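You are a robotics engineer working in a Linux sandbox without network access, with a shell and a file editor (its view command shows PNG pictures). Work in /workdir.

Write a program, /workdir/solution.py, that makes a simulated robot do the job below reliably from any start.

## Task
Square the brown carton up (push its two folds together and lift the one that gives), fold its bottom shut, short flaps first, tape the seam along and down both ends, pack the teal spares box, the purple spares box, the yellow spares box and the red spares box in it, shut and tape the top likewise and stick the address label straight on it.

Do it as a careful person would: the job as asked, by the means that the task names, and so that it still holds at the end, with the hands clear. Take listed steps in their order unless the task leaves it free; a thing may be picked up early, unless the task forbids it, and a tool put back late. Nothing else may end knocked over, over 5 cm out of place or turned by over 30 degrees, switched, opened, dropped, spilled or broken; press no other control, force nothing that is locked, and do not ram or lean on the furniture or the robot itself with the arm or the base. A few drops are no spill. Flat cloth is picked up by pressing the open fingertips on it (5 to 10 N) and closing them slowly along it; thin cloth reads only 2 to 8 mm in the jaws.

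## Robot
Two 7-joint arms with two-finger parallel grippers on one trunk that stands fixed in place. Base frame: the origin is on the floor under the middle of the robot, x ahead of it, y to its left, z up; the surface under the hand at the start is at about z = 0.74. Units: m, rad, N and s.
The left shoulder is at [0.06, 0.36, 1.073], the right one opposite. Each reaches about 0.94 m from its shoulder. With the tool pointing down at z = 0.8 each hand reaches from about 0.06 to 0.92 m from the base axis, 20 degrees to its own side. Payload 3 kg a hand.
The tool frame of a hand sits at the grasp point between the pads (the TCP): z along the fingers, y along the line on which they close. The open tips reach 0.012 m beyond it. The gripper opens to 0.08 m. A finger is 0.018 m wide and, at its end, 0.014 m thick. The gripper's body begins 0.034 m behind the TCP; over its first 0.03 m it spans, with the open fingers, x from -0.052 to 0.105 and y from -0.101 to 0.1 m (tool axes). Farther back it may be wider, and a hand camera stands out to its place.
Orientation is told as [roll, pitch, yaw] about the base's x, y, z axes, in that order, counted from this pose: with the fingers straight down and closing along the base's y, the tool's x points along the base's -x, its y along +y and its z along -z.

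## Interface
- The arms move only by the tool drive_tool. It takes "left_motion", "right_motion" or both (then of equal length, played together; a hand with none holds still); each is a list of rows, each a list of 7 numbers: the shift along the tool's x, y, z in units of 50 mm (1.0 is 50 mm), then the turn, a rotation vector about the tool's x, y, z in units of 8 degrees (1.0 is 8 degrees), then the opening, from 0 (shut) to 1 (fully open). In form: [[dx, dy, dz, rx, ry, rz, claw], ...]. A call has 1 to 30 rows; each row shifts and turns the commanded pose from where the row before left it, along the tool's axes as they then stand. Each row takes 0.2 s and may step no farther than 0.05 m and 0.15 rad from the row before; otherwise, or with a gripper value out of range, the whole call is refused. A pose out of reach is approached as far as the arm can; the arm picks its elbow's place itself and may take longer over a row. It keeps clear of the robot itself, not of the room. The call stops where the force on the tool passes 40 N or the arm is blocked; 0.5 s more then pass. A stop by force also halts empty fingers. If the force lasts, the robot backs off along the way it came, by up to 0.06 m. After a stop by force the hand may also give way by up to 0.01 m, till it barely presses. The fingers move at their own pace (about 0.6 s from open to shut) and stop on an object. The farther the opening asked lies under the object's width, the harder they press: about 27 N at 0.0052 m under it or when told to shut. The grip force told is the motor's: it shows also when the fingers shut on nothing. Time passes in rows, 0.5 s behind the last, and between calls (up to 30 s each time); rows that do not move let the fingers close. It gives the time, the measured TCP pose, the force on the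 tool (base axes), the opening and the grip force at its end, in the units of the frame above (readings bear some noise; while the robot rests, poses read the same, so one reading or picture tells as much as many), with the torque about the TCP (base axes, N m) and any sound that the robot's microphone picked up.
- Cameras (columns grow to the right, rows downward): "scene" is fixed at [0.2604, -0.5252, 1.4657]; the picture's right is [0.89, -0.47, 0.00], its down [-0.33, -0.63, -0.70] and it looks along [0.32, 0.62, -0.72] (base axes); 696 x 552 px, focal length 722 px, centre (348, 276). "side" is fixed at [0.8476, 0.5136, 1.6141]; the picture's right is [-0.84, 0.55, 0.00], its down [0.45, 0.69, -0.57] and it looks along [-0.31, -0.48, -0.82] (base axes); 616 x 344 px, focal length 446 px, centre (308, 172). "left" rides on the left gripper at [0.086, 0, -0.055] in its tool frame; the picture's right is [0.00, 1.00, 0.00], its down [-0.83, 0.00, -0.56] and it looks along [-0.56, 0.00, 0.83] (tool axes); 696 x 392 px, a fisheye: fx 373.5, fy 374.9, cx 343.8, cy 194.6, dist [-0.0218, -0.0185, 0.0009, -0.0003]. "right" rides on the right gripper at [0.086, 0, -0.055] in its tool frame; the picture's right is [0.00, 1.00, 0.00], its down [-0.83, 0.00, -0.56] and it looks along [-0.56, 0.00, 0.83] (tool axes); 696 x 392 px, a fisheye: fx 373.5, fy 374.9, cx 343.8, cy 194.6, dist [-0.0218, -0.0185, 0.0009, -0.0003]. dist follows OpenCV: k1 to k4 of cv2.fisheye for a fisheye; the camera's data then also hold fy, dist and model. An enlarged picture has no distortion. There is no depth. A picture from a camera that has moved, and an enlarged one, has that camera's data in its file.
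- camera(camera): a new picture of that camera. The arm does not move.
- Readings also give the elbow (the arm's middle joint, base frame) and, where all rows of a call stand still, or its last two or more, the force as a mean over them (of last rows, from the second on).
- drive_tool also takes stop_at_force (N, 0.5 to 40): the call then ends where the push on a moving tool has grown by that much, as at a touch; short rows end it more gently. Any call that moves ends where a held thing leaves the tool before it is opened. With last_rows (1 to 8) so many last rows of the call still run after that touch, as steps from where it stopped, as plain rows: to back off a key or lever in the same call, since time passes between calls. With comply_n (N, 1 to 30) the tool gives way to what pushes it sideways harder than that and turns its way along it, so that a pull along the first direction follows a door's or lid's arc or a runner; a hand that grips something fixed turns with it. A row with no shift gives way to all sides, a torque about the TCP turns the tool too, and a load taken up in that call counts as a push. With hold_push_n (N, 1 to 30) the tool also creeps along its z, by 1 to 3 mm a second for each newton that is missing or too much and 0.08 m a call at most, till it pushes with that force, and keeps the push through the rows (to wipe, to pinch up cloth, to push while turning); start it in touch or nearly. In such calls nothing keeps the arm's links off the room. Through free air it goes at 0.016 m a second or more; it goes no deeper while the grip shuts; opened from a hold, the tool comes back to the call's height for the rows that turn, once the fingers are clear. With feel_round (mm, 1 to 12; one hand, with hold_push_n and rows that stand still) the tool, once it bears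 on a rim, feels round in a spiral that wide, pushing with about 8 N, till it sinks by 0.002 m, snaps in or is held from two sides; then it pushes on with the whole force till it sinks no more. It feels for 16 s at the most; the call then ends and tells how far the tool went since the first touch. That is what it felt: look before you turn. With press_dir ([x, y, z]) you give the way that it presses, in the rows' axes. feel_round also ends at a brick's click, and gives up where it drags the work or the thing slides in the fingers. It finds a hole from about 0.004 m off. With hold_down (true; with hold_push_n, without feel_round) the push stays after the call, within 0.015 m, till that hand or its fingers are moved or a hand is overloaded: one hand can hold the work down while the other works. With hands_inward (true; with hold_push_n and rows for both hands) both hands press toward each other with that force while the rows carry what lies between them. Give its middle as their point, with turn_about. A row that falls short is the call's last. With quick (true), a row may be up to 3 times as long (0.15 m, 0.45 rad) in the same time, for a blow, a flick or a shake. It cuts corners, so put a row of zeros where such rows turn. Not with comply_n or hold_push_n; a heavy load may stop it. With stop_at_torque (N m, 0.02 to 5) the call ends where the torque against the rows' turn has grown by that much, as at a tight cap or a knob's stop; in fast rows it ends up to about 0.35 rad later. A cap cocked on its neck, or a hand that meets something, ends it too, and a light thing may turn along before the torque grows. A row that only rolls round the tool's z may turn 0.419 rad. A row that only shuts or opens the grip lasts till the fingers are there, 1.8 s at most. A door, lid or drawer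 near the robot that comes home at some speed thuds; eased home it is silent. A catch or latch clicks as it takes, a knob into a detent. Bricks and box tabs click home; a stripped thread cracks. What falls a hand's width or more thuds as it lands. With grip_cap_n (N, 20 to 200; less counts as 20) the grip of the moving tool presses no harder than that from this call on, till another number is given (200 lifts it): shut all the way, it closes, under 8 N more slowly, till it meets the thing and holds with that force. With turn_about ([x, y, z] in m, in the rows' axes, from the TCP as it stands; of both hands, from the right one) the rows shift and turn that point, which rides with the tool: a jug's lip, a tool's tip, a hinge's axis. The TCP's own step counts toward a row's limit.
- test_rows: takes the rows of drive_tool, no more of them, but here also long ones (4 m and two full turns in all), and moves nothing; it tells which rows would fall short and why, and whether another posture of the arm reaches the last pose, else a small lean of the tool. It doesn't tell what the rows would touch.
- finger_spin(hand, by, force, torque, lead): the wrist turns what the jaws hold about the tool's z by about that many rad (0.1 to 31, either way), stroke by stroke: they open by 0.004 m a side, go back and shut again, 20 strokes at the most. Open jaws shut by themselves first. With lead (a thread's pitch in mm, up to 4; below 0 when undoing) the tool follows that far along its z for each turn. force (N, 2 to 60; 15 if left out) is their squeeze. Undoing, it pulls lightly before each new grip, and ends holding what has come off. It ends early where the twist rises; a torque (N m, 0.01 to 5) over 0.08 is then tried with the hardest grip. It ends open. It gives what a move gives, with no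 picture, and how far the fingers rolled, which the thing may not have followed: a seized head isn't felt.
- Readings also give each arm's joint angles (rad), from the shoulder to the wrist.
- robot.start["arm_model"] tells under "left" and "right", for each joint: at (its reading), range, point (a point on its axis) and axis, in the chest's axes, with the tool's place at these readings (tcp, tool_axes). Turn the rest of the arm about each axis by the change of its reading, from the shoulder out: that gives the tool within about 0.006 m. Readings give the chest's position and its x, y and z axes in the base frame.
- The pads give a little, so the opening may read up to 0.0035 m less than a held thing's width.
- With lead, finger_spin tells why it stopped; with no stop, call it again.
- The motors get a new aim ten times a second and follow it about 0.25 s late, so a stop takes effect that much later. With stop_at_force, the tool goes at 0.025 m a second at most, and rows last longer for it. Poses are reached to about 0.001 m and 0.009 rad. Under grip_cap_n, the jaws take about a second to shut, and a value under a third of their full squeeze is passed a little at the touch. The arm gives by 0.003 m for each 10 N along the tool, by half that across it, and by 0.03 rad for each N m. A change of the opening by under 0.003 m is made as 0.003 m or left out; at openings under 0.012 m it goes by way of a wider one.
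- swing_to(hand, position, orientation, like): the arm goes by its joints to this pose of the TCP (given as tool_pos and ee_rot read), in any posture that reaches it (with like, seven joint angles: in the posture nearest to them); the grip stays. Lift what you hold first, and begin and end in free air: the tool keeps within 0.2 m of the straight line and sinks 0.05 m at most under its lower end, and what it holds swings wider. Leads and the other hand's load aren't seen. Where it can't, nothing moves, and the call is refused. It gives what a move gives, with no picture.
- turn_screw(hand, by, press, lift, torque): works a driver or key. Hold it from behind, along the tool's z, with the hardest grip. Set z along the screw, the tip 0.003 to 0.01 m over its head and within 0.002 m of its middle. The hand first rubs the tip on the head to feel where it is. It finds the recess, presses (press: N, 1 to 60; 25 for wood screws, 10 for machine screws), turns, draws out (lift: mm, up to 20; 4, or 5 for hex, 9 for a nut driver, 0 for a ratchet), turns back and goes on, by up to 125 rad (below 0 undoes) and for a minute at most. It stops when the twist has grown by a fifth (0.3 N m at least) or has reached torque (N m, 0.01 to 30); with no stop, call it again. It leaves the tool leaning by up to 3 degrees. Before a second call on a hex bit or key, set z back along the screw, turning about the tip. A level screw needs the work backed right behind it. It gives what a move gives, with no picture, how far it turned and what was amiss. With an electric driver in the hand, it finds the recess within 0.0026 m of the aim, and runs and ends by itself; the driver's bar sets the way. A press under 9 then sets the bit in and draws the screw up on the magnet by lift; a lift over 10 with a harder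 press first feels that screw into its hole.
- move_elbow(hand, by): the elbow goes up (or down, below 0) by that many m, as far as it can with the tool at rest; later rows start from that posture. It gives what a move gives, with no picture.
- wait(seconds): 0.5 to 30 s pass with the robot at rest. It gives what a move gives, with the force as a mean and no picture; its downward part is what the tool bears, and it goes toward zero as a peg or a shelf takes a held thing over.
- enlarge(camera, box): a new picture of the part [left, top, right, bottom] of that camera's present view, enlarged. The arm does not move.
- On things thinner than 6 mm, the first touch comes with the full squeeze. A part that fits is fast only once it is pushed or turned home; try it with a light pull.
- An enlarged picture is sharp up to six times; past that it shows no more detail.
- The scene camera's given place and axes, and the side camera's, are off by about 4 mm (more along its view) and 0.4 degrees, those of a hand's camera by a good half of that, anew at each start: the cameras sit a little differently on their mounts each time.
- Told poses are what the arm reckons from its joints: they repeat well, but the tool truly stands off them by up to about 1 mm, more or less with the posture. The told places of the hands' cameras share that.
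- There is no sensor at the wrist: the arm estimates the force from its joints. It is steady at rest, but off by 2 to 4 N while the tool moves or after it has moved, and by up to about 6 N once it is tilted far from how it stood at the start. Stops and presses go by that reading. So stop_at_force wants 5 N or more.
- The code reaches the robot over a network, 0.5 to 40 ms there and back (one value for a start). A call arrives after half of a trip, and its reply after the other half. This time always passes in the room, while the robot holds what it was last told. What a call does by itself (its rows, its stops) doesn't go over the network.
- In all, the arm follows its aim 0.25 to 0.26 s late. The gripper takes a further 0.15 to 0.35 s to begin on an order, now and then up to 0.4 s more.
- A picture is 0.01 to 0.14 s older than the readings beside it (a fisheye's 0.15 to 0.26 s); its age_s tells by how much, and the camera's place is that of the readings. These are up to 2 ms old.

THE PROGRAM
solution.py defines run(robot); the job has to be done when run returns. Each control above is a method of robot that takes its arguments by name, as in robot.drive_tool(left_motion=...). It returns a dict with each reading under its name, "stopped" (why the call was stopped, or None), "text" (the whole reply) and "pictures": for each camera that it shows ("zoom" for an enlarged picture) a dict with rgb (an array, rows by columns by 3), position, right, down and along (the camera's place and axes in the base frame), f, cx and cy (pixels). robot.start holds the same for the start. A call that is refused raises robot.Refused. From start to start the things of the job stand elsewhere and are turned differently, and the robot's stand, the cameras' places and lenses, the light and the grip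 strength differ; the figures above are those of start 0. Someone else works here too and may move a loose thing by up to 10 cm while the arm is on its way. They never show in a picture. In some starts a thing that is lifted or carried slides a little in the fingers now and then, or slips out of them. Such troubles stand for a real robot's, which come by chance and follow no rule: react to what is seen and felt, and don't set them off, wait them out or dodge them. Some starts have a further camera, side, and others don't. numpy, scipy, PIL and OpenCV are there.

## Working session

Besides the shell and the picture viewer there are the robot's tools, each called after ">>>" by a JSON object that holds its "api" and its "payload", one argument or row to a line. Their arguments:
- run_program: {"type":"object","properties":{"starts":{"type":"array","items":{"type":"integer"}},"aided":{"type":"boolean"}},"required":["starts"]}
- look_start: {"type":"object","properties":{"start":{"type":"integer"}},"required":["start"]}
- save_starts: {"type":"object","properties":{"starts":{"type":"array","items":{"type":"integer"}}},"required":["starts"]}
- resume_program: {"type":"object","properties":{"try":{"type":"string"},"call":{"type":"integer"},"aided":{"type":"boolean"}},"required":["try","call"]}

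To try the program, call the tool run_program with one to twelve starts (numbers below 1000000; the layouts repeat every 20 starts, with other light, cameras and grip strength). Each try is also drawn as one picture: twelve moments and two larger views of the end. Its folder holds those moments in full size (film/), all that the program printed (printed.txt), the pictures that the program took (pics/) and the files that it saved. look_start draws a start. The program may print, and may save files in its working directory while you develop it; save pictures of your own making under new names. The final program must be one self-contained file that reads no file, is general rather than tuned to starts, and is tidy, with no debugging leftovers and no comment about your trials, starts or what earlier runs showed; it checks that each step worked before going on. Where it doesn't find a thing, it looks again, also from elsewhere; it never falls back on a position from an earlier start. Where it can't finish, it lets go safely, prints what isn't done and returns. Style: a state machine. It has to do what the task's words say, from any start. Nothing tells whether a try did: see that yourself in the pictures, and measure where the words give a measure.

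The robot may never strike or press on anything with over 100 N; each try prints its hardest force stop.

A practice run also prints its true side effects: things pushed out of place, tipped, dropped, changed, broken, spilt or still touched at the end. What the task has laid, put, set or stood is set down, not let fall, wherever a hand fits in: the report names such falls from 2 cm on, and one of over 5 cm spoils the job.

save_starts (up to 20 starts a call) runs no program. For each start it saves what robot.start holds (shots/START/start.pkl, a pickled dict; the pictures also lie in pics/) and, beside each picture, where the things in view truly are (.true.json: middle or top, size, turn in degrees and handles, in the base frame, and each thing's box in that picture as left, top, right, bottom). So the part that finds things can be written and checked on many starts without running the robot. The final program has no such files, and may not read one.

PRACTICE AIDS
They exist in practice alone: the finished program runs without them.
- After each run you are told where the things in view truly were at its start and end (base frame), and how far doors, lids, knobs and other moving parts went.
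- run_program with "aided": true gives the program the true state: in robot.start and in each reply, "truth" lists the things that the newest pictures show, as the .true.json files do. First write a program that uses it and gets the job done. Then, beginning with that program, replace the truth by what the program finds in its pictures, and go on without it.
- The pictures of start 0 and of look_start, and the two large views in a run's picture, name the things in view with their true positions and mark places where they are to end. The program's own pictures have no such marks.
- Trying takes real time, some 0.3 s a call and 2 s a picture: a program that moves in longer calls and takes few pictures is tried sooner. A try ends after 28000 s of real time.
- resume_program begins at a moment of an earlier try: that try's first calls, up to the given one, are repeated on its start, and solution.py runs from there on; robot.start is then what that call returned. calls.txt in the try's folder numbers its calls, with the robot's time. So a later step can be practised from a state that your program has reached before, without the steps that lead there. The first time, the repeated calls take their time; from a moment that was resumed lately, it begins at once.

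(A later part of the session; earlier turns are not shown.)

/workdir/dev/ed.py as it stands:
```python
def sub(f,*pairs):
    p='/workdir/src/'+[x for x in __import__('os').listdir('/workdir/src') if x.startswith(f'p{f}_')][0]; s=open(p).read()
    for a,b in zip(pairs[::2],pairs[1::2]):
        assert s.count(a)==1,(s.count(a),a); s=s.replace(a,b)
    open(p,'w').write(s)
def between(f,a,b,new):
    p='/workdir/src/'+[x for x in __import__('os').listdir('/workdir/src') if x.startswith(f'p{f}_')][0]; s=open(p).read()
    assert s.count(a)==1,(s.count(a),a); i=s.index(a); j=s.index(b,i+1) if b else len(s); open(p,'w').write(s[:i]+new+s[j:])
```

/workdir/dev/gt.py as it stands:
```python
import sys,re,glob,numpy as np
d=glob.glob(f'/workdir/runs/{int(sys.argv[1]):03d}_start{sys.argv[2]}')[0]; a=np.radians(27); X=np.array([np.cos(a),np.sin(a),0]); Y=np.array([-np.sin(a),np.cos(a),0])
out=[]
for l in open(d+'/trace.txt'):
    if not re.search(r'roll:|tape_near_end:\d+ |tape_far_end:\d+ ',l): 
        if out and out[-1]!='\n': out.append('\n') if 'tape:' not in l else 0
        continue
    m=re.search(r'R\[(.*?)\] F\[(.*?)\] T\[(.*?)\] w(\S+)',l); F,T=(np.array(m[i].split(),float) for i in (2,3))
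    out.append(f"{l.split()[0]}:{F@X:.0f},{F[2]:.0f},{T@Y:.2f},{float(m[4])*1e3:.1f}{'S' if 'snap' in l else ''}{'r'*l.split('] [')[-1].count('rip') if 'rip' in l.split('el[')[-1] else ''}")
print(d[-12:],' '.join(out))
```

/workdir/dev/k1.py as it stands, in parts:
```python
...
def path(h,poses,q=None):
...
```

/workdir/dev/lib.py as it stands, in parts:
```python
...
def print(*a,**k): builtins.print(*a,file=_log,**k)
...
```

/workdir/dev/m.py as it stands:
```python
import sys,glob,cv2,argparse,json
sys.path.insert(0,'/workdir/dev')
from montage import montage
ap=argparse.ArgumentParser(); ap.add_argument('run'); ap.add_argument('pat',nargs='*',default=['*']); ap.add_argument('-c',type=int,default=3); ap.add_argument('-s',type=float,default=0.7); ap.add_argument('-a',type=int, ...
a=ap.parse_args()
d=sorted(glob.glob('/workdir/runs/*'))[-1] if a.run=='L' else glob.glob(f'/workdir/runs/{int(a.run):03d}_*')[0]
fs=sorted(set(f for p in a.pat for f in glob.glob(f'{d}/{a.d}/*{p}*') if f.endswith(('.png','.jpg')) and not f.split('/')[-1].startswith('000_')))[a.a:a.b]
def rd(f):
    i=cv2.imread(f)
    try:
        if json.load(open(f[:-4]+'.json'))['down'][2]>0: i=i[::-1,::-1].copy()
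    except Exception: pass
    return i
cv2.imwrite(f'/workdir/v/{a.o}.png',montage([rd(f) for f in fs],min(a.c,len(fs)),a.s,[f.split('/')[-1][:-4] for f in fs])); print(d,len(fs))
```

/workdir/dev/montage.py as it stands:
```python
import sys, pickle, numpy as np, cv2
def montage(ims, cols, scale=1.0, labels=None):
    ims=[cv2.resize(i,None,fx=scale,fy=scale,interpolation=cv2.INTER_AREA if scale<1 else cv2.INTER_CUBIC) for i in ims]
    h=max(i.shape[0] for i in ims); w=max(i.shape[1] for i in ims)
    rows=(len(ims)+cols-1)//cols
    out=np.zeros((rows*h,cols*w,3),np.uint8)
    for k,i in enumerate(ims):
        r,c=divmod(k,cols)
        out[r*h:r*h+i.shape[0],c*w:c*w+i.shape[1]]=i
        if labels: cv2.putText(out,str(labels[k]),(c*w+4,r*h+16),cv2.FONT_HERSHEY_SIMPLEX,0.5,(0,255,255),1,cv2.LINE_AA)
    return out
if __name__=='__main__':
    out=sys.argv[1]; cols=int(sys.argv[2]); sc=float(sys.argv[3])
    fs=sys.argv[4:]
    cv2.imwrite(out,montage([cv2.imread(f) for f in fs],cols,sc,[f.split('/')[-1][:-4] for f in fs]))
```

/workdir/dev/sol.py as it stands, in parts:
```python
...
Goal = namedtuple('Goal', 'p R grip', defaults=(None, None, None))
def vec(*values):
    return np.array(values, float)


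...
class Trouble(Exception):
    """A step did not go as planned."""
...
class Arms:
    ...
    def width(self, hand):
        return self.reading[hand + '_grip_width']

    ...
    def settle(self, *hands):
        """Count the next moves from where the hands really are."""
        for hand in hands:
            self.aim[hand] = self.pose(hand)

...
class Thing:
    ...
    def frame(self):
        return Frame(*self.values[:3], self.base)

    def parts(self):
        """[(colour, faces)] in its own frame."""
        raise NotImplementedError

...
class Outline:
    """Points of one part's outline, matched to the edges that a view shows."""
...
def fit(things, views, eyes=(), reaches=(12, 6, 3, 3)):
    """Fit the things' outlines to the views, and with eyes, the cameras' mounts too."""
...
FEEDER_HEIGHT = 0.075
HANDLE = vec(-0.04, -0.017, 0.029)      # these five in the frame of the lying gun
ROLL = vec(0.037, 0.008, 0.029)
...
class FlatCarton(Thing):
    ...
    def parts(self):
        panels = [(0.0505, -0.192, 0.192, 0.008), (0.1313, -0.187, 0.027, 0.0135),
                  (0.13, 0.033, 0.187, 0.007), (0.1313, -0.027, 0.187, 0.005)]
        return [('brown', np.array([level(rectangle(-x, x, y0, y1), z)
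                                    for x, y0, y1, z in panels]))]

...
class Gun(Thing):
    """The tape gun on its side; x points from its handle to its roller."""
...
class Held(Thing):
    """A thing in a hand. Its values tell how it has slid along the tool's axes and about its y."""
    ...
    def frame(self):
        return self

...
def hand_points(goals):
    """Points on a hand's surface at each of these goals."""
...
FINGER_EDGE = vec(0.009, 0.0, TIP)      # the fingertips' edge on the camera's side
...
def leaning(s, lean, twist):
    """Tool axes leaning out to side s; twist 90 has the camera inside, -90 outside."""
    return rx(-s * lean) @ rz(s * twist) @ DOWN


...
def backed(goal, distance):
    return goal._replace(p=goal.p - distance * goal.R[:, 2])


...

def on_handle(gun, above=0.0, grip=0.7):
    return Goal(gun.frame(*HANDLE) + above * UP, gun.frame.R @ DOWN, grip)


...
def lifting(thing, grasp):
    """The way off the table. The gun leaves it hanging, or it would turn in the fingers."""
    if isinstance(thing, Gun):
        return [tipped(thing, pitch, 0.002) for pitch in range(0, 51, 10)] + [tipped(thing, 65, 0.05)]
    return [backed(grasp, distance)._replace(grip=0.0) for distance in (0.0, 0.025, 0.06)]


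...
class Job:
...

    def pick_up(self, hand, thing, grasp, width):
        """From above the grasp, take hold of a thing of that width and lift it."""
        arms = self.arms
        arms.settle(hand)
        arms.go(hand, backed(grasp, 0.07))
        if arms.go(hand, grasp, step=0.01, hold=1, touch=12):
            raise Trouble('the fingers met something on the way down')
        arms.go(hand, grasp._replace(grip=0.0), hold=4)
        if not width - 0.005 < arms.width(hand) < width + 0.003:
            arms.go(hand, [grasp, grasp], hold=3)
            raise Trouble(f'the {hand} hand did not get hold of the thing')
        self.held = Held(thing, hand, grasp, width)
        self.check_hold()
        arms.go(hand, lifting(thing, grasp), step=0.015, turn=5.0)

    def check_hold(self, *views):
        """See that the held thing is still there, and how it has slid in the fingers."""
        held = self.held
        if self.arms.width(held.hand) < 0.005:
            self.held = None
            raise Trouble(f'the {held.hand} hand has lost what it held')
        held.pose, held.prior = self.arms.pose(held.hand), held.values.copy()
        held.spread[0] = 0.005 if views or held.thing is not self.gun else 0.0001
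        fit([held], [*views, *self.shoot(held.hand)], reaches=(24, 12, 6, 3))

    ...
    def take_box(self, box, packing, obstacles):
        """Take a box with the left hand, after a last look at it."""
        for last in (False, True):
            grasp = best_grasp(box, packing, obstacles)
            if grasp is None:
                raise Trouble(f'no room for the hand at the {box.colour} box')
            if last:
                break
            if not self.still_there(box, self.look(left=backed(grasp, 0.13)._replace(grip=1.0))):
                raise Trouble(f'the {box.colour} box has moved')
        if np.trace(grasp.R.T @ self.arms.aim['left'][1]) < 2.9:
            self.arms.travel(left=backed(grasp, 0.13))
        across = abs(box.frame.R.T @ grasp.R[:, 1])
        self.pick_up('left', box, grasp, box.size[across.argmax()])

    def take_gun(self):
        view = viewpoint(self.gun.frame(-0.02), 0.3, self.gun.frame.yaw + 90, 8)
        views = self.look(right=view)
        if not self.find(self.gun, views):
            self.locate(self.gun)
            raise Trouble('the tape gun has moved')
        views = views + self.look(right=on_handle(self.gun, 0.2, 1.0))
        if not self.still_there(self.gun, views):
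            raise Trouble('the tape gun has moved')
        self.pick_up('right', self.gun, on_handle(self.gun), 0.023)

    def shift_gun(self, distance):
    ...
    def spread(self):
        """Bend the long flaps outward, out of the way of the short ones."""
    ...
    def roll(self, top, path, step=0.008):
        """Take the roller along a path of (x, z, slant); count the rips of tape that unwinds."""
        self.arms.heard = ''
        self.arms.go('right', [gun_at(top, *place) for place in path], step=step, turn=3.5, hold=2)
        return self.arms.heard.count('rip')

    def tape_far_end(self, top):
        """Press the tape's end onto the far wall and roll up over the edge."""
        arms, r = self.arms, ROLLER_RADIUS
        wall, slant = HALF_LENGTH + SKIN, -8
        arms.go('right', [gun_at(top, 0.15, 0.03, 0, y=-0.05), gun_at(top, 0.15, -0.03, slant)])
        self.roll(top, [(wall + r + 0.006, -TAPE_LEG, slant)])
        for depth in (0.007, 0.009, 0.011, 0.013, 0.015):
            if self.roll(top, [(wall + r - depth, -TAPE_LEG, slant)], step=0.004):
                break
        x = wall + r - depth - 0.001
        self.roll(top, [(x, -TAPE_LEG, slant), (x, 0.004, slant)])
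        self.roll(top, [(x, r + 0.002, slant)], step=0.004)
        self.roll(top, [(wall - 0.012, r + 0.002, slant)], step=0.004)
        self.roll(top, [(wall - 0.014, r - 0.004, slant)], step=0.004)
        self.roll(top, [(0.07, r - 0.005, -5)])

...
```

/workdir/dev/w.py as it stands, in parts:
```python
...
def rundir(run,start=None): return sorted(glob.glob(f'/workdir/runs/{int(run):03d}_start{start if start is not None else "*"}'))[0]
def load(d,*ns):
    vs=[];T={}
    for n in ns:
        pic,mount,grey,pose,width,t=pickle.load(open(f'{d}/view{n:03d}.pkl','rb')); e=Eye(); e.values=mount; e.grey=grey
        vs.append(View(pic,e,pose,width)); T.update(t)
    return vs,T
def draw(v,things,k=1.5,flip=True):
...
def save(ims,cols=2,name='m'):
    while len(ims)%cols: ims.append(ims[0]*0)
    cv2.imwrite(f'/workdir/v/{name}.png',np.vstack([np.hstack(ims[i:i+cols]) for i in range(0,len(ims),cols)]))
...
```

>>> {"api": "resume_program", "payload": {
  "try": "082_start9",
  "call": 117,
  "aided": true
}}

```text
start 9: the program ran to its end; ended at 439 s after 69 calls; force stops 0; side effects: none; picture: runs/084_start9/film.png
truly, at the start (base frame, m): brown carton middle [0.483, -0.061, 0.742], turned -90.0 degrees; teal spares box middle [0.356, 0.342, 0.76], turned -24.0 degrees; brown carton inside top [0.439, -0.061, 0.823], turned -90.0 degrees; purple spares box middle [0.37, 0.115, 0.761], turned -103.0 degrees; yellow spares box middle [0.443, 0.244, 0.756], turned 66.0 degrees; red spares box middle [0.545, 0.331, 0.752], turned 161.0 degrees; address label middle [0.556, 0.165, 0.815], turned -78.0 degrees; brown carton back wall middle [0.482, -0.221, 0.751], turned to 178.0 degrees (shut 90.0, open 0.0); brown carton back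 top flap middle [0.574, -0.222, 0.751], turned to 0.0 degrees (shut 90.0, open 0.0); brown carton right wall middle [0.482, -0.251, 0.745], turned to 2.0 degrees (shut 90.0, open 0.0); brown carton back bottom flap middle [0.391, -0.221, 0.751], turned to 0.0 degrees (shut 90.0, open 0.0); brown carton left wall middle [0.484, -0.031, 0.748], turned to 2.0 degrees (shut 90.0, open 0.0); label feeder middle [0.582, 0.171, 0.777], turned -78.0 degrees; brown carton right top flap middle [0.57, -0.252, 0.745], turned to -0.0 degrees (shut 90.0, open 0.0); brown carton front top flap middle [0.575, -0.062, 0.742], turned to 0.0 degrees (shut 90.0, open 0.0); brown carton right bottom flap middle [0.395, -0.251, 0.745], turned to -0.0 degrees (shut 90.0, open 0.0)
truly, at the end (base frame, m): brown carton middle [0.448, -0.098, 0.871], turned -152.0 degrees; teal spares box middle [0.356, 0.342, 0.76], turned -24.0 degrees; brown carton inside top [0.486, -0.17, 0.916], turned -152.0 degrees; purple spares box middle [0.37, 0.115, 0.761], turned -103.0 degrees; yellow spares box middle [0.443, 0.244, 0.756], turned 66.0 degrees; red spares box middle [0.545, 0.331, 0.752], turned 161.0 degrees; address label middle [0.556, 0.165, 0.815], turned -78.0 degrees; brown carton back bottom flap middle [0.5, -0.21, 0.922], turned to 90.1 degrees (shut 90.0, open 0.0); brown carton back wall middle [0.519, -0.245, 0.871], turned to 92.4 degrees (shut 90.0, open 0.0); brown carton right bottom flap middle [0.421, -0.207, 0.918], turned to 91.0 degrees (shut 90.0, open 0.0); brown carton left bottom flap middle [0.546, -0.137, 0.914], turned to 95.8 degrees (shut 90.0, open 0.0); brown carton front bottom flap middle [0.467, -0.134, 0.922], turned to 90.4 degrees (shut 90.0, open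 0.0); brown carton right wall middle [0.385, -0.225, 0.871], turned to 87.6 degrees (shut 90.0, open 0.0); brown carton left wall middle [0.582, -0.119, 0.871], turned to 87.6 degrees (shut 90.0, open 0.0); brown carton back top flap middle [0.519, -0.245, 0.78], turned to 1.0 degrees (shut 90.0, open 0.0); label feeder middle [0.582, 0.171, 0.777], turned -78.0 degrees
truly, parts that move: brown carton back wall turns from 90 (shut) to 0 (open) degrees: 178 at the start, 92.4 to 178 on the way, 92.4 at the end; brown carton back top flap turns from 90 (shut) to 0 (open) degrees: 0 at the start, 0 to 1.4 on the way, 1 at the end; brown carton right wall turns from 90 (shut) to 0 (open) degrees: 2 at the start, 2 to 87.6 on the way, 87.6 at the end; brown carton back bottom flap turns from 90 (shut) to 0 (open) degrees: 0 at the start, 0 to 90.3 on the way, 90.1 at the end; brown carton left wall turns from 90 (shut) to 0 (open) degrees: 2 at the start, 2 to 87.6 on the way, 87.6 at the end; brown carton right top flap turns from 90 (shut) to 0 (open) degrees: -0 at the start, -0 to -0 on the way, 0 at the end; brown carton front top flap turns from 90 (shut) to 0 (open) degrees: 0 at the start, 0 to 0.9 on the way, 0.9 at the end; brown carton right bottom flap turns from 90 (shut) to 0 (open) degrees: -0 at the start, -0 to 91 on the way, 91 at the end
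```

```bash
cd /workdir; dev/L; python3 dev/gt.py 84 9; ls runs/084_start9/pics | tail -8; python3 dev/m.py 84 left right -a -4 -c 2 -s 1.0
```

```text
== /workdir/runs/084_start9
[117|303s] tape
     120 find Carton/So[0.483 -0.174] [29.0 4.0 88.0 88.0 51.0 54.0] s0.96 err[-0.3 -1.7] z0.871 yaw -152.0 fb=50 bb=52 rb=89 lb=96 bw=92 lw=88 rw=88 bt=1
     120 find Carton/So[0.483 -0.174] [29.0 4.0 88.0 88.0 85.0 86.0] s0.83 err[-0.3 -1.7] z0.871 yaw -152.0 fb=50 bb=52 rb=89 lb=96 bw=92 lw=88 rw=88 bt=1
     126 near Gun[0.545 -0.453] [14.0] s0.92 err[-1.2 0.8 1.0]
     130 held Gun [-0.0 1.0 -0.8 -1.3] s0.84 true[-0.0 -0.0 0.0] tilt0
     134 held Gun [0.6 0.6 1.8 0.7] s0.66 true[-0.0 0.0 1.0] tilt90
     136 near Carton/So[0.487 -0.172] [28.0 1.0 88.0 89.0 54.0 55.0] s0.91 err[3.5 0.8] z0.871 yaw -152.0 bb=52 fb=50 rb=89 lb=96 rw=88 bw=92 lw=88
    146 roll:1585 drive_tool ['snap, rip']  
     150 held Gun [0.6 0.9 0.7 -0.2] s0.93 true[-1.0 -0.0 1.0] tilt90
     155 held Gun [0.6 0.9 1.7 0.1] s0.95 true[-1.0 0.0 0.0] tilt90
    165 tape_near_end:1621 drive_tool ['snap']  
     170 held Gun [0.7 0.2 1.0 2.1] s0.94 true[-1.0 0.0 1.0] tilt67
[178|428s] check_tape
     181 find Carton/So[0.483 -0.173] [29.0 3.0 88.0 88.0 84.0 84.0] s0.95 err[-0.1 -1.4] z0.871 yaw -152.0 fb=90 bb=90 lb=96 rb=91 bw=92 lw=88 rw=88 ft=1 bt=1
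     181 find Carton/So[0.483 -0.173] [29.0 3.0 88.0 88.0 81.0 82.0] s0.95 err[-0.1 -1.4] z0.871 yaw -152.0 fb=90 bb=90 lb=96 rb=91 bw=92 lw=88 rw=88 ft=1 bt=1
[186|439s] lay_down
END done 3 {} 439s
s/084_start9 139:-1,-3,-0.07,22.0 140:1,-4,-0.05,22.0 141:5,-6,-0.43,22.4 142:5,-7,-0.54,22.4r 143:3,-5,-0.39,22.6 144:1,-6,-0.19,22.0 145:1,-6,-0.10,22.0 146:2,4,0.10,22.0Sr 147:3,7,0.26,22.0r 151:3,11,0.24,22.0rr 152:1,10,0.43,22.0rr 153:3,7,0.04,22.0r 154:1,-4,-0.12,22.0r 156:-0,-5,0.30,22.0 157:-5,-5,0.43,22.2r 158:-6,-3,0.67,22.2r 159:-2,-4,0.15,22.2 160:-2,-7,0.35,22.2 161:0,-6,0.24,22.2 162:-0,-7,0.31,22.2 163:-2,-6,0.23,22.2 164:-3,-5,0.17,22.2 165:-5,-4,0.37,22.4S 166:1,-5,0.12,22.4 

213_left.json
213_left.png
214_right.json
214_right.png
216_left.json
216_left.png
217_right.json
217_right.png
/workdir/runs/084_start9 4
```

View /workdir/v/m.png

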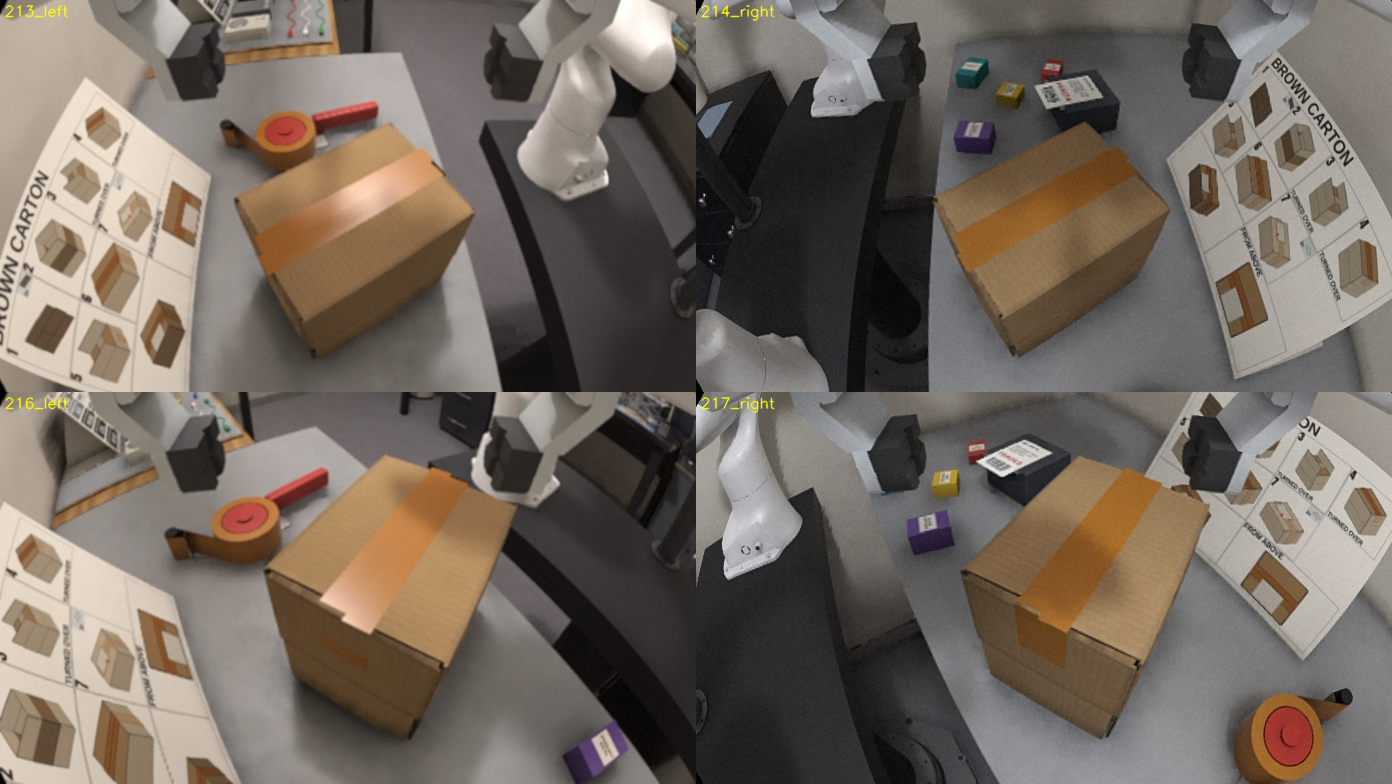

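```bash
cd /workdir; python3 - <<'E'
import sys; sys.path.insert(0,'dev')
from ed import *
sub(3,"HANDLE = vec(-0.04,","HANDLE = vec(-0.026,")
sub(4,'''def on_handle(gun, above=0.0, grip=0.7):
    return Goal(gun.frame(*HANDLE) + above * UP, gun.frame.R @ DOWN, grip)
''','''def on_handle(gun, ahead=0.0, above=0.0, grip=0.7):
    return Goal(gun.frame(*(HANDLE + (ahead, 0, above))), gun.frame.R @ DOWN, grip)
''')
between(5,"    def pick_up(self, hand","    def check_hold(self",'''    def reach_down(self, hand, grasp):
        arms = self.arms
        arms.settle(hand)
        arms.go(hand, backed(grasp, 0.07))
        if arms.go(hand, grasp, step=0.01, hold=1, touch=12):
            raise Trouble('the fingers met something on the way down')

    def pick_up(self, hand, thing, grasp, width):
        """Shut the fingers on a thing of that width and lift it."""
        arms = self.arms
        arms.go(hand, grasp._replace(grip=0.0), hold=4)
        if not width - 0.005 < arms.width(hand) < width + 0.003:
            arms.go(hand, [grasp, grasp], hold=3)
            raise Trouble(f'the {hand} hand did not get hold of the thing')
        self.held = Held(thing, hand, grasp, width)
        self.check_hold()
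        arms.go(hand, lifting(thing, grasp), step=0.015, turn=5.0)

''')
sub(5,"        self.pick_up('left', box, grasp,","        self.reach_down('left', grasp)\n        self.pick_up('left', box, grasp,",
"on_handle(self.gun, 0.2, 1.0)","on_handle(self.gun, -0.014, 0.2, 1.0)",
"        self.pick_up('right', self.gun, on_handle(self.gun), 0.023)\n",'''        self.reach_down('right', on_handle(self.gun, -0.014))
        self.arms.go('right', Goal(grip=0.34), hold=3)
        self.arms.go('right', on_handle(self.gun, 0.004, grip=0.34), step=0.004, hold=1)
        self.gun.values[:2] = self.gun.frame(0.004)[:2]
        self.pick_up('right', self.gun, on_handle(self.gun), 0.023)
''',
'''        for depth in (0.007, 0.009, 0.011, 0.013, 0.015):
            if self.roll(top, [(wall + r - depth, -TAPE_LEG, slant)], step=0.004):
                break
        x = wall + r - depth - 0.001
''','''        for depth in (0.003, 0.005, 0.007, 0.009, 0.011, 0.013, 0.015):
            if self.roll(top, [(wall + r - depth, -TAPE_LEG, slant)], step=0.004):
                break
        x = wall + r - depth - 0.003
        self.roll(top, [(x, -TAPE_LEG, slant)])
        self.roll(top, [(x, -0.03, slant)])
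        self.roll(top, [(x, -0.015, slant)])
        self.check_hold()
''',"[(x, -TAPE_LEG, slant), (x, 0.004, slant)]","[(x, 0.004, slant)]")
E
dev/S "ck='/workdir/runs/082_start9/ck117.pkl',until='lay_down'"
```

```text
(no output)
```

>>> {"api": "resume_program", "payload": {
  "try": "082_start9",
  "call": 117,
  "aided": true
}}

```text
start 9: the program ran to its end; ended at 476 s after 89 calls; force stops 0; side effects: none; picture: runs/085_start9/film.png
truly, at the start (base frame, m): brown carton middle [0.483, -0.061, 0.742], turned -90.0 degrees; teal spares box middle [0.356, 0.342, 0.76], turned -24.0 degrees; brown carton inside top [0.439, -0.061, 0.823], turned -90.0 degrees; purple spares box middle [0.37, 0.115, 0.761], turned -103.0 degrees; yellow spares box middle [0.443, 0.244, 0.756], turned 66.0 degrees; red spares box middle [0.545, 0.331, 0.752], turned 161.0 degrees; address label middle [0.556, 0.165, 0.815], turned -78.0 degrees; brown carton back wall middle [0.482, -0.221, 0.751], turned to 178.0 degrees (shut 90.0, open 0.0); brown carton back top flap middle [0.574, -0.222, 0.751], turned to 0.0 degrees (shut 90.0, open 0.0); brown carton right wall middle [0.482, -0.251, 0.745], turned to 2.0 degrees (shut 90.0, open 0.0); brown carton back bottom flap middle [0.391, -0.221, 0.751], turned to 0.0 degrees (shut 90.0, open 0.0); brown carton left wall middle [0.484, -0.031, 0.748], turned to 2.0 degrees (shut 90.0, open 0.0); label feeder middle [0.582, 0.171, 0.777], turned -78.0 degrees; brown carton right top flap middle [0.57, -0.252, 0.745], turned to -0.0 degrees (shut 90.0, open 0.0); brown carton front top flap middle [0.575, -0.062, 0.742], turned to 0.0 degrees (shut 90.0, open 0.0); brown carton right bottom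 flap middle [0.395, -0.251, 0.745], turned to -0.0 degrees (shut 90.0, open 0.0)
truly, at the end (base frame, m): brown carton middle [0.451, -0.101, 0.871], turned -153.0 degrees; teal spares box middle [0.356, 0.342, 0.76], turned -24.0 degrees; brown carton inside top [0.488, -0.174, 0.916], turned -153.0 degrees; purple spares box middle [0.37, 0.115, 0.761], turned -103.0 degrees; yellow spares box middle [0.443, 0.244, 0.756], turned 66.0 degrees; red spares box middle [0.545, 0.331, 0.752], turned 161.0 degrees; address label middle [0.556, 0.165, 0.815], turned -78.0 degrees; brown carton back bottom flap middle [0.501, -0.213, 0.922], turned to 90.3 degrees (shut 90.0, open 0.0); brown carton back wall middle [0.52, -0.25, 0.871], turned to 92.4 degrees (shut 90.0, open 0.0); brown carton right bottom flap middle [0.423, -0.209, 0.918], turned to 90.3 degrees (shut 90.0, open 0.0); brown carton left bottom flap middle [0.548, -0.141, 0.914], turned to 95.6 degrees (shut 90.0, open 0.0); brown carton front bottom flap middle [0.47, -0.137, 0.922], turned to 90.3 degrees (shut 90.0, open 0.0); brown carton right wall middle [0.386, -0.226, 0.871], turned to 87.6 degrees (shut 90.0, open 0.0); brown carton left wall middle [0.585, -0.125, 0.871], turned to 87.6 degrees (shut 90.0, open 0.0); brown carton back top flap middle [0.519, -0.249, 0.78], turned to 0.9 degrees (shut 90.0, open 0.0); label feeder middle [0.582, 0.171, 0.777], turned -78.0 degrees
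truly, parts that move: brown carton back wall turns from 90 (shut) to 0 (open) degrees: 178 at the start, 92.4 to 178 on the way, 92.4 at the end; brown carton back top flap turns from 90 (shut) to 0 (open) degrees: 0 at the start, 0 to 1.4 on the way, 0.9 at the end; brown carton right wall turns from 90 (shut) to 0 (open) degrees: 2 at the start, 2 to 87.6 on the way, 87.6 at the end; brown carton back bottom flap turns from 90 (shut) to 0 (open) degrees: 0 at the start, 0 to 90.4 on the way, 90.3 at the end; brown carton left wall turns from 90 (shut) to 0 (open) degrees: 2 at the start, 2 to 87.6 on the way, 87.6 at the end; brown carton right top flap turns from 90 (shut) to 0 (open) degrees: -0 at the start, -0 to -0 on the way, 0 at the end; brown carton front top flap turns from 90 (shut) to 0 (open) degrees: 0 at the start, 0 to 1.5 on the way, 1.5 at the end; brown carton right bottom flap turns from 90 (shut) to 0 (open) degrees: -0 at the start, -0 to 90.3 on the way, 90.3 at the end
tape: the tape was not cut
letting go: stopped in row 11 (right hand): the held thing left the tool; the commanded pose is now the measured one
letting go: the right hand has lost what it held
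tape: the right hand did not get hold of the thing
Not done: tape its bottom, pack the boxes, fold its top shut, tape its top, stick the label on
```

```bash
cd /workdir; dev/L | cut -c1-150; python3 dev/gt.py 85 9; dev/T 85 9 127 133; python3 dev/m.py 85 left right -a -2 -c 2 -s 1.0
```

```text
== /workdir/runs/085_start9
[117|303s] tape
     120 find Carton/So[0.483 -0.174] [29.0 4.0 88.0 88.0 51.0 53.0] s0.96 err[-0.4 -1.7] z0.871 yaw -152.0 fb=50 bb=52 rb=89 lb=96 bw=92 lw=88 rw=88 
     120 find Carton/So[0.483 -0.174] [28.0 4.0 88.0 88.0 85.0 86.0] s0.83 err[-0.5 -1.7] z0.871 yaw -152.0 fb=50 bb=52 rb=89 lb=96 bw=92 lw=88 rw=88 
     126 near Gun[0.545 -0.453] [13.9] s0.92 err[-1.4 0.8 0.9]
     132 held Gun [0.0 1.9 -1.9 -1.6] s0.77 true[-2.0 -0.0 -0.0] tilt0
     136 held Gun [-0.1 1.0 0.6 1.4] s0.68 true[-2.0 0.0 1.0] tilt91
     138 near Carton/So[0.484 -0.173] [28.0 1.0 88.0 87.0 54.0 55.0] s0.93 err[0.8 -0.3] z0.871 yaw -152.0 bb=52 fb=50 rb=89 lb=96 rw=88 bw=92 lw=88
     149 SLID Gun [-0.1 -2.0 5.1 6.4] s0.63 true[-2.0 1.0 1.0] tilt92
     157 SLID Gun [-0.1 -1.3 7.3 -10.2] s0.49 true[-3.0 -1.0 0.0] tilt91
     162 SLID Gun [-0.1 -0.8 -8.1 -7.6] s0.66 true[-18.0 2.0 -2.0] tilt90
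!! tape: the tape was not cut
    177 put_down:1267 drive_tool ['rip, snap']  
     178 SLID Gun [-0.1 -0.8 -8.1 -7.6] s0.00 true[-20.0 -0.0 36.0] tilt106
    179 put_down:1269 drive_tool  stopped in row 11 (right hand): the held thing left the tool; the commanded pose is now the measured 
!! letting go: stopped in row 11 (right hand): the held thing left the tool; the commanded pose is now the measured one
!! letting go: the right hand has lost what it held
[187|437s] tape
     190 find Carton/So[0.486 -0.177] [28.0 3.0 88.0 88.0 80.0 53.0] s0.91 err[0.2 -1.3] z0.871 yaw -153.0 bb=90 fb=90 rb=90 lb=96 bw=92 rw=88 lw=88 f
     190 find Carton/So[0.486 -0.177] [28.0 3.0 88.0 88.0 85.0 82.0] s0.94 err[0.2 -1.4] z0.871 yaw -153.0 bb=90 fb=90 rb=90 lb=96 bw=92 rw=88 lw=88 f
     194 find Gun[0.435 -0.514] [155.1] s0.55 err[41.6 -45.8 -107.9]
     196 near Gun[0.434 -0.515] [153.7] s0.60 err[41.2 -47.0 -109.3]
!! tape: the right hand did not get hold of the thing
!! Not done: tape its bottom, pack the boxes, fold its top shut, tape its top, stick the label on
END done 2 {('tape', 0, 4): 4} 476s
s/085_start9 141:-1,-6,0.02,22.0 142:1,-6,0.04,22.0 143:5,-5,-0.73,22.0 144:5,-4,-0.58,22.0 145:6,-4,-0.85,22.2r 146:6,-6,-0.88,22.4 147:3,-8,-0.75,22.4r 148:1,-5,-0.73,22.4 150:2,-4,-0.47,22.4r 151:0,-6,-0.01,22.0 152:1,-2,0.03,22.0 153:1,8,0.28,22.0r 154:3,7,0.53,22.4r 158:15,15,-0.94,22.2rr 159:19,6,-1.94,35.6r 160:2,7,-1.26,34.4r 161:0,-2,-0.38,22.4rr 163:-0,4,-0.81,23.8r 164:-2,2,-0.82,24.4 165:1,3,-1.40,29.0r 166:2,1,-1.12,29.0 167:-1,6,-1.79,35.0rr 168:-4,7,-1.94,35.0 169:-2,9,-1.87,35.0r 170:-2,9,-1.79,35.0 171:-3,8,-1.70,35.0 172:-3,8,-1.76,35.0 173:-1,8,-1.76,35.0 

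127 reach_down:1237 R[.51 -.479 .839] F[.1 1.4 -.5] T[-.1 .17 .39] w.0558 g.0  
128 reach_down:1238 R[.51 -.48 .769] F[-1.7 .5 -.1] T[-.11 -.2 .56] w.0558 g.1  
129 take_gun:1302 R[.51 -.48 .769] F[-1.6 .6 -.1] T[-.11 -.21 .55] w.0268 g.1  
130 take_gun:1303 R[.529 -.475 .769] F[-1.6 2.5 .3] T[-.37 -.19 .33] w.0268 g.0  
131 pick_up:1244 R[.529 -.475 .769] F[-1.6 3.6 .9] T[-.35 -.11 .25] w.0224 g21.0  
133 pick_up:1250 R[.528 -.475 .965] F[-2.6 .9 -9.2] T[-.43 .19 .51] w.022 g21.2  
/workdir/runs/085_start9 2
```

View /workdir/v/m.png

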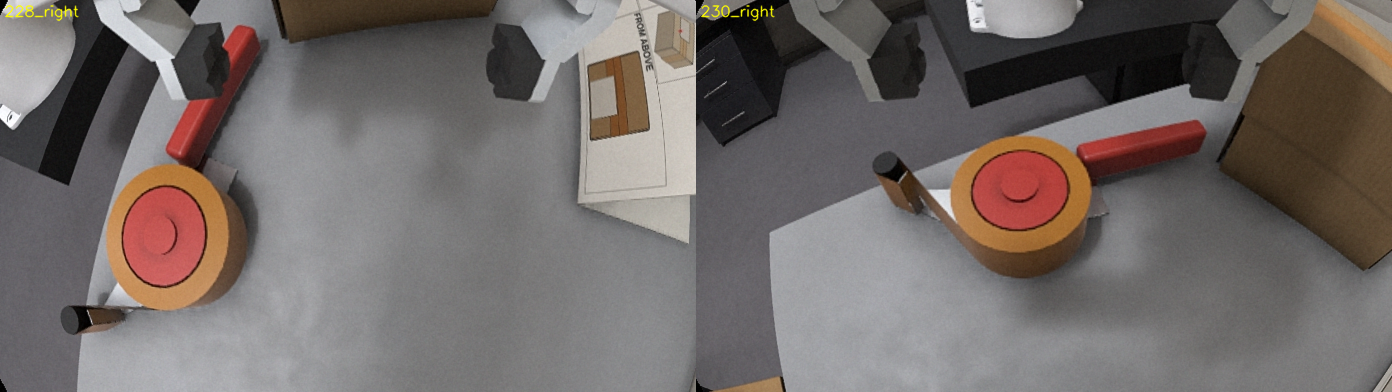

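```bash
cd /workdir; dev/T 85 9 152 160; grep -n "" runs/085_start9/calls.txt | sed -n 155,162p | cut -c1-150; ls runs/085_start9/film; sed -n 1,200p runs/085_start9/calls.txt | tail -3 | cut -c1-300
```

```text
152 roll:1593 R[.621 -.099 1.1] F[.5 .8 -2.4] T[.25 .16 -.04] w.022 g2.8  
153 roll:1593 R[.619 -.099 1.098] F[1.5 .1 7.5] T[-.19 .22 -.04] w.022 g2.8 ['rip'] 
154 roll:1593 R[.586 -.117 1.099] F[.9 4.0 6.9] T[-.1 .54 -.12] w.0224 g2.8 ['rip'] 
155 tape:1581 L[.456 -.124 .971] F[-1.2 .5 -.2] T[.01 -.23 .04] w.08 g.1  
156 tape:1583 L[.456 -.125 .938] F[-1.3 1.7 11.4] T[.07 -.07 .06] w.0796 g.1  
158 roll:1593 R[.515 -.156 1.106] F[11.9 9.1 15.1] T[.64 -.73 -.68] w.0222 g21.1 ['rip, rip'] 
159 roll:1593 R[.458 -.193 1.105] F[2.0 1.5 5.9] T[.62 -1.86 -.93] w.0356 g21.3 ['rip'] 
160 roll:1593 R[.406 -.217 1.106] F[2.6 -.5 6.6] T[.49 -1.17 -.46] w.0344 g2.8 ['rip'] 
155:155 374.1 s drive_tool
156:156 376.1 s drive_tool
157:157 376.1 s camera
158:158 379.2 s drive_tool
159:159 382.0 s drive_tool
160:160 384.3 s drive_tool
161:161 390.0 s drive_tool
162:162 390.0 s camera
00_299s.png
01_318s.png
02_337s.png
03_337s.png
04_355s.png
05_374s.png
06_395s.png
07_420s.png
08_444s.png
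09_444s.png
10_467s.png
11_476s.png
198 460.0 s drive_tool
199 461.7 s drive_tool
200 463.4 s drive_tool
```

```bash
cd /workdir; python3 - <<'E'
import sys; sys.path.insert(0,'dev')
from sol import *
np.set_printoptions(precision=3,suppress=True)
for lean,y in ((27,0.06),(35,0.06),(35,0.065),(40,0.06)):
    R=leaning(1,lean,-90); p=vec(0,y,0)-R@FINGER_EDGE
    P=hand_points([Goal(p,R,1.0)]); k=np.argsort(P[:,1])[:5]; print(lean,y,P[k].round(3).tolist(), 'lowest',P[P[:,2].argsort()[:1]], 'cam low',P[(P[:,1]>y+.06)][:,2].min())
E
dev/T 85 9 156 156 q; dev/T 84 9 148 149; python3 dev/m.py 85 05_ 06_ -d film -c 2 -s 1
```

```text
27 0.06 [[0.03, 0.027, 0.07], [-0.03, 0.027, 0.07], [0.0, 0.027, 0.07], [0.0, 0.043, 0.063], [0.03, 0.043, 0.063]] lowest [[ 0.054  0.06  -0.   ]] cam low 0.003152318356666012
35 0.06 [[0.03, 0.038, 0.074], [-0.03, 0.038, 0.074], [0.0, 0.038, 0.074], [0.04, 0.045, 0.01], [-0.04, 0.045, 0.01]] lowest [[ 0.015  0.174 -0.013]] cam low -0.01287785763556111
35 0.065 [[0.03, 0.043, 0.074], [-0.03, 0.043, 0.074], [0.0, 0.043, 0.074], [0.04, 0.05, 0.01], [-0.04, 0.05, 0.01]] lowest [[ 0.015  0.179 -0.013]] cam low -0.01287785763556111
40 0.06 [[0.03, 0.044, 0.076], [-0.03, 0.044, 0.076], [0.0, 0.044, 0.076], [-0.054, 0.046, 0.012], [0.054, 0.046, 0.012]] lowest [[ 0.015  0.173 -0.023]] cam low -0.02278910420679667
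156 tape:1583 L[.456 -.125 .938] w.0796 g.1 q[.5 .3 .4 2.2 -.0 .1 -.2] el[.2 .25 1.35]  
148 tape:1573 L[.456 -.124 .971] F[-.3 .3 -.1] T[.04 -.21 .06] w.08 g.1  
149 tape:1575 L[.456 -.124 .938] F[.2 1.5 11.6] T[.03 -.03 .01] w.0796 g.2  
/workdir/runs/085_start9 2
```

View /workdir/v/m.png

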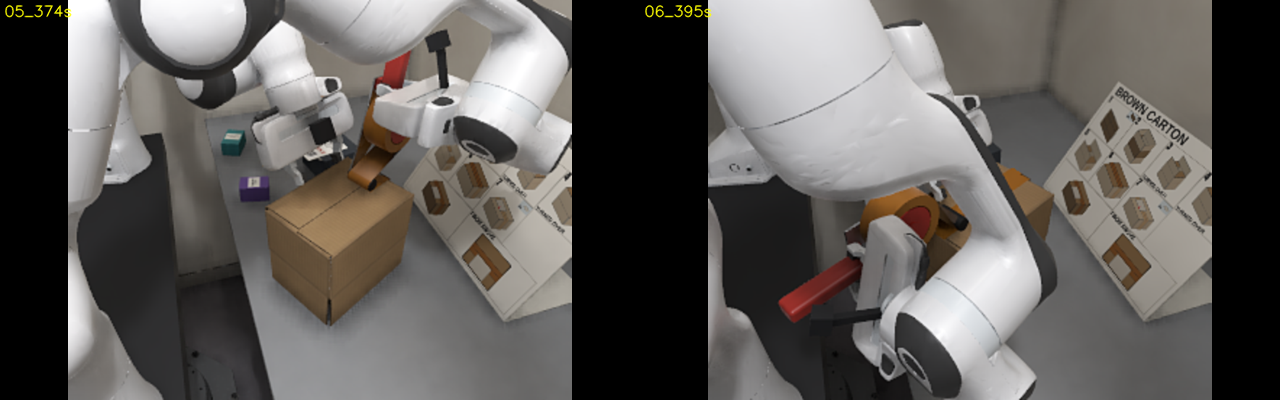

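```bash
cd /workdir; cat > dev/t_gunheld.py <<'E'
from w import *
d=rundir(sys.argv[1]); ims=[]
for n in map(int,sys.argv[2:]):
    (v,),T=load(d,n); pose=pickle.load(open(f'{d}/view{n:03d}.pkl','rb'))[3]
    g=Gun(0.5,0,0); h=Held(g,'right',on_handle(g),0.023); h.pose=pose; h.spread[0]=1e-4
    a=draw(v,[h],1.0)
    fit([h],[v],reaches=(24,12,6,3)); print(n,h.values*[1e3,1e3,1e3,1],h.support,[(o.shown,len(o.edge)) for o in [Outline(h,j,v,3) for j in range(len(h.parts()))]])
    ims+=[a,draw(v,[h],1.0)]
save(ims)
E
cd dev; python3 t_gunheld.py 85 132 149 157
```

```text
132 [ 0.0036  1.9266 -1.8772 -1.632 ] 0.7745664739884393 [(41, 8), (0, 0), (132, 122)]
149 [-0.0074 -2.1375  5.1851  6.1819] 0.6284153005464481 [(52, 7), (0, 0), (134, 104)]
157 [ 0.0078  2.7938 -3.0004 -2.574 ] 0.6511627906976745 [(41, 9), (0, 0), (132, 102)]
```

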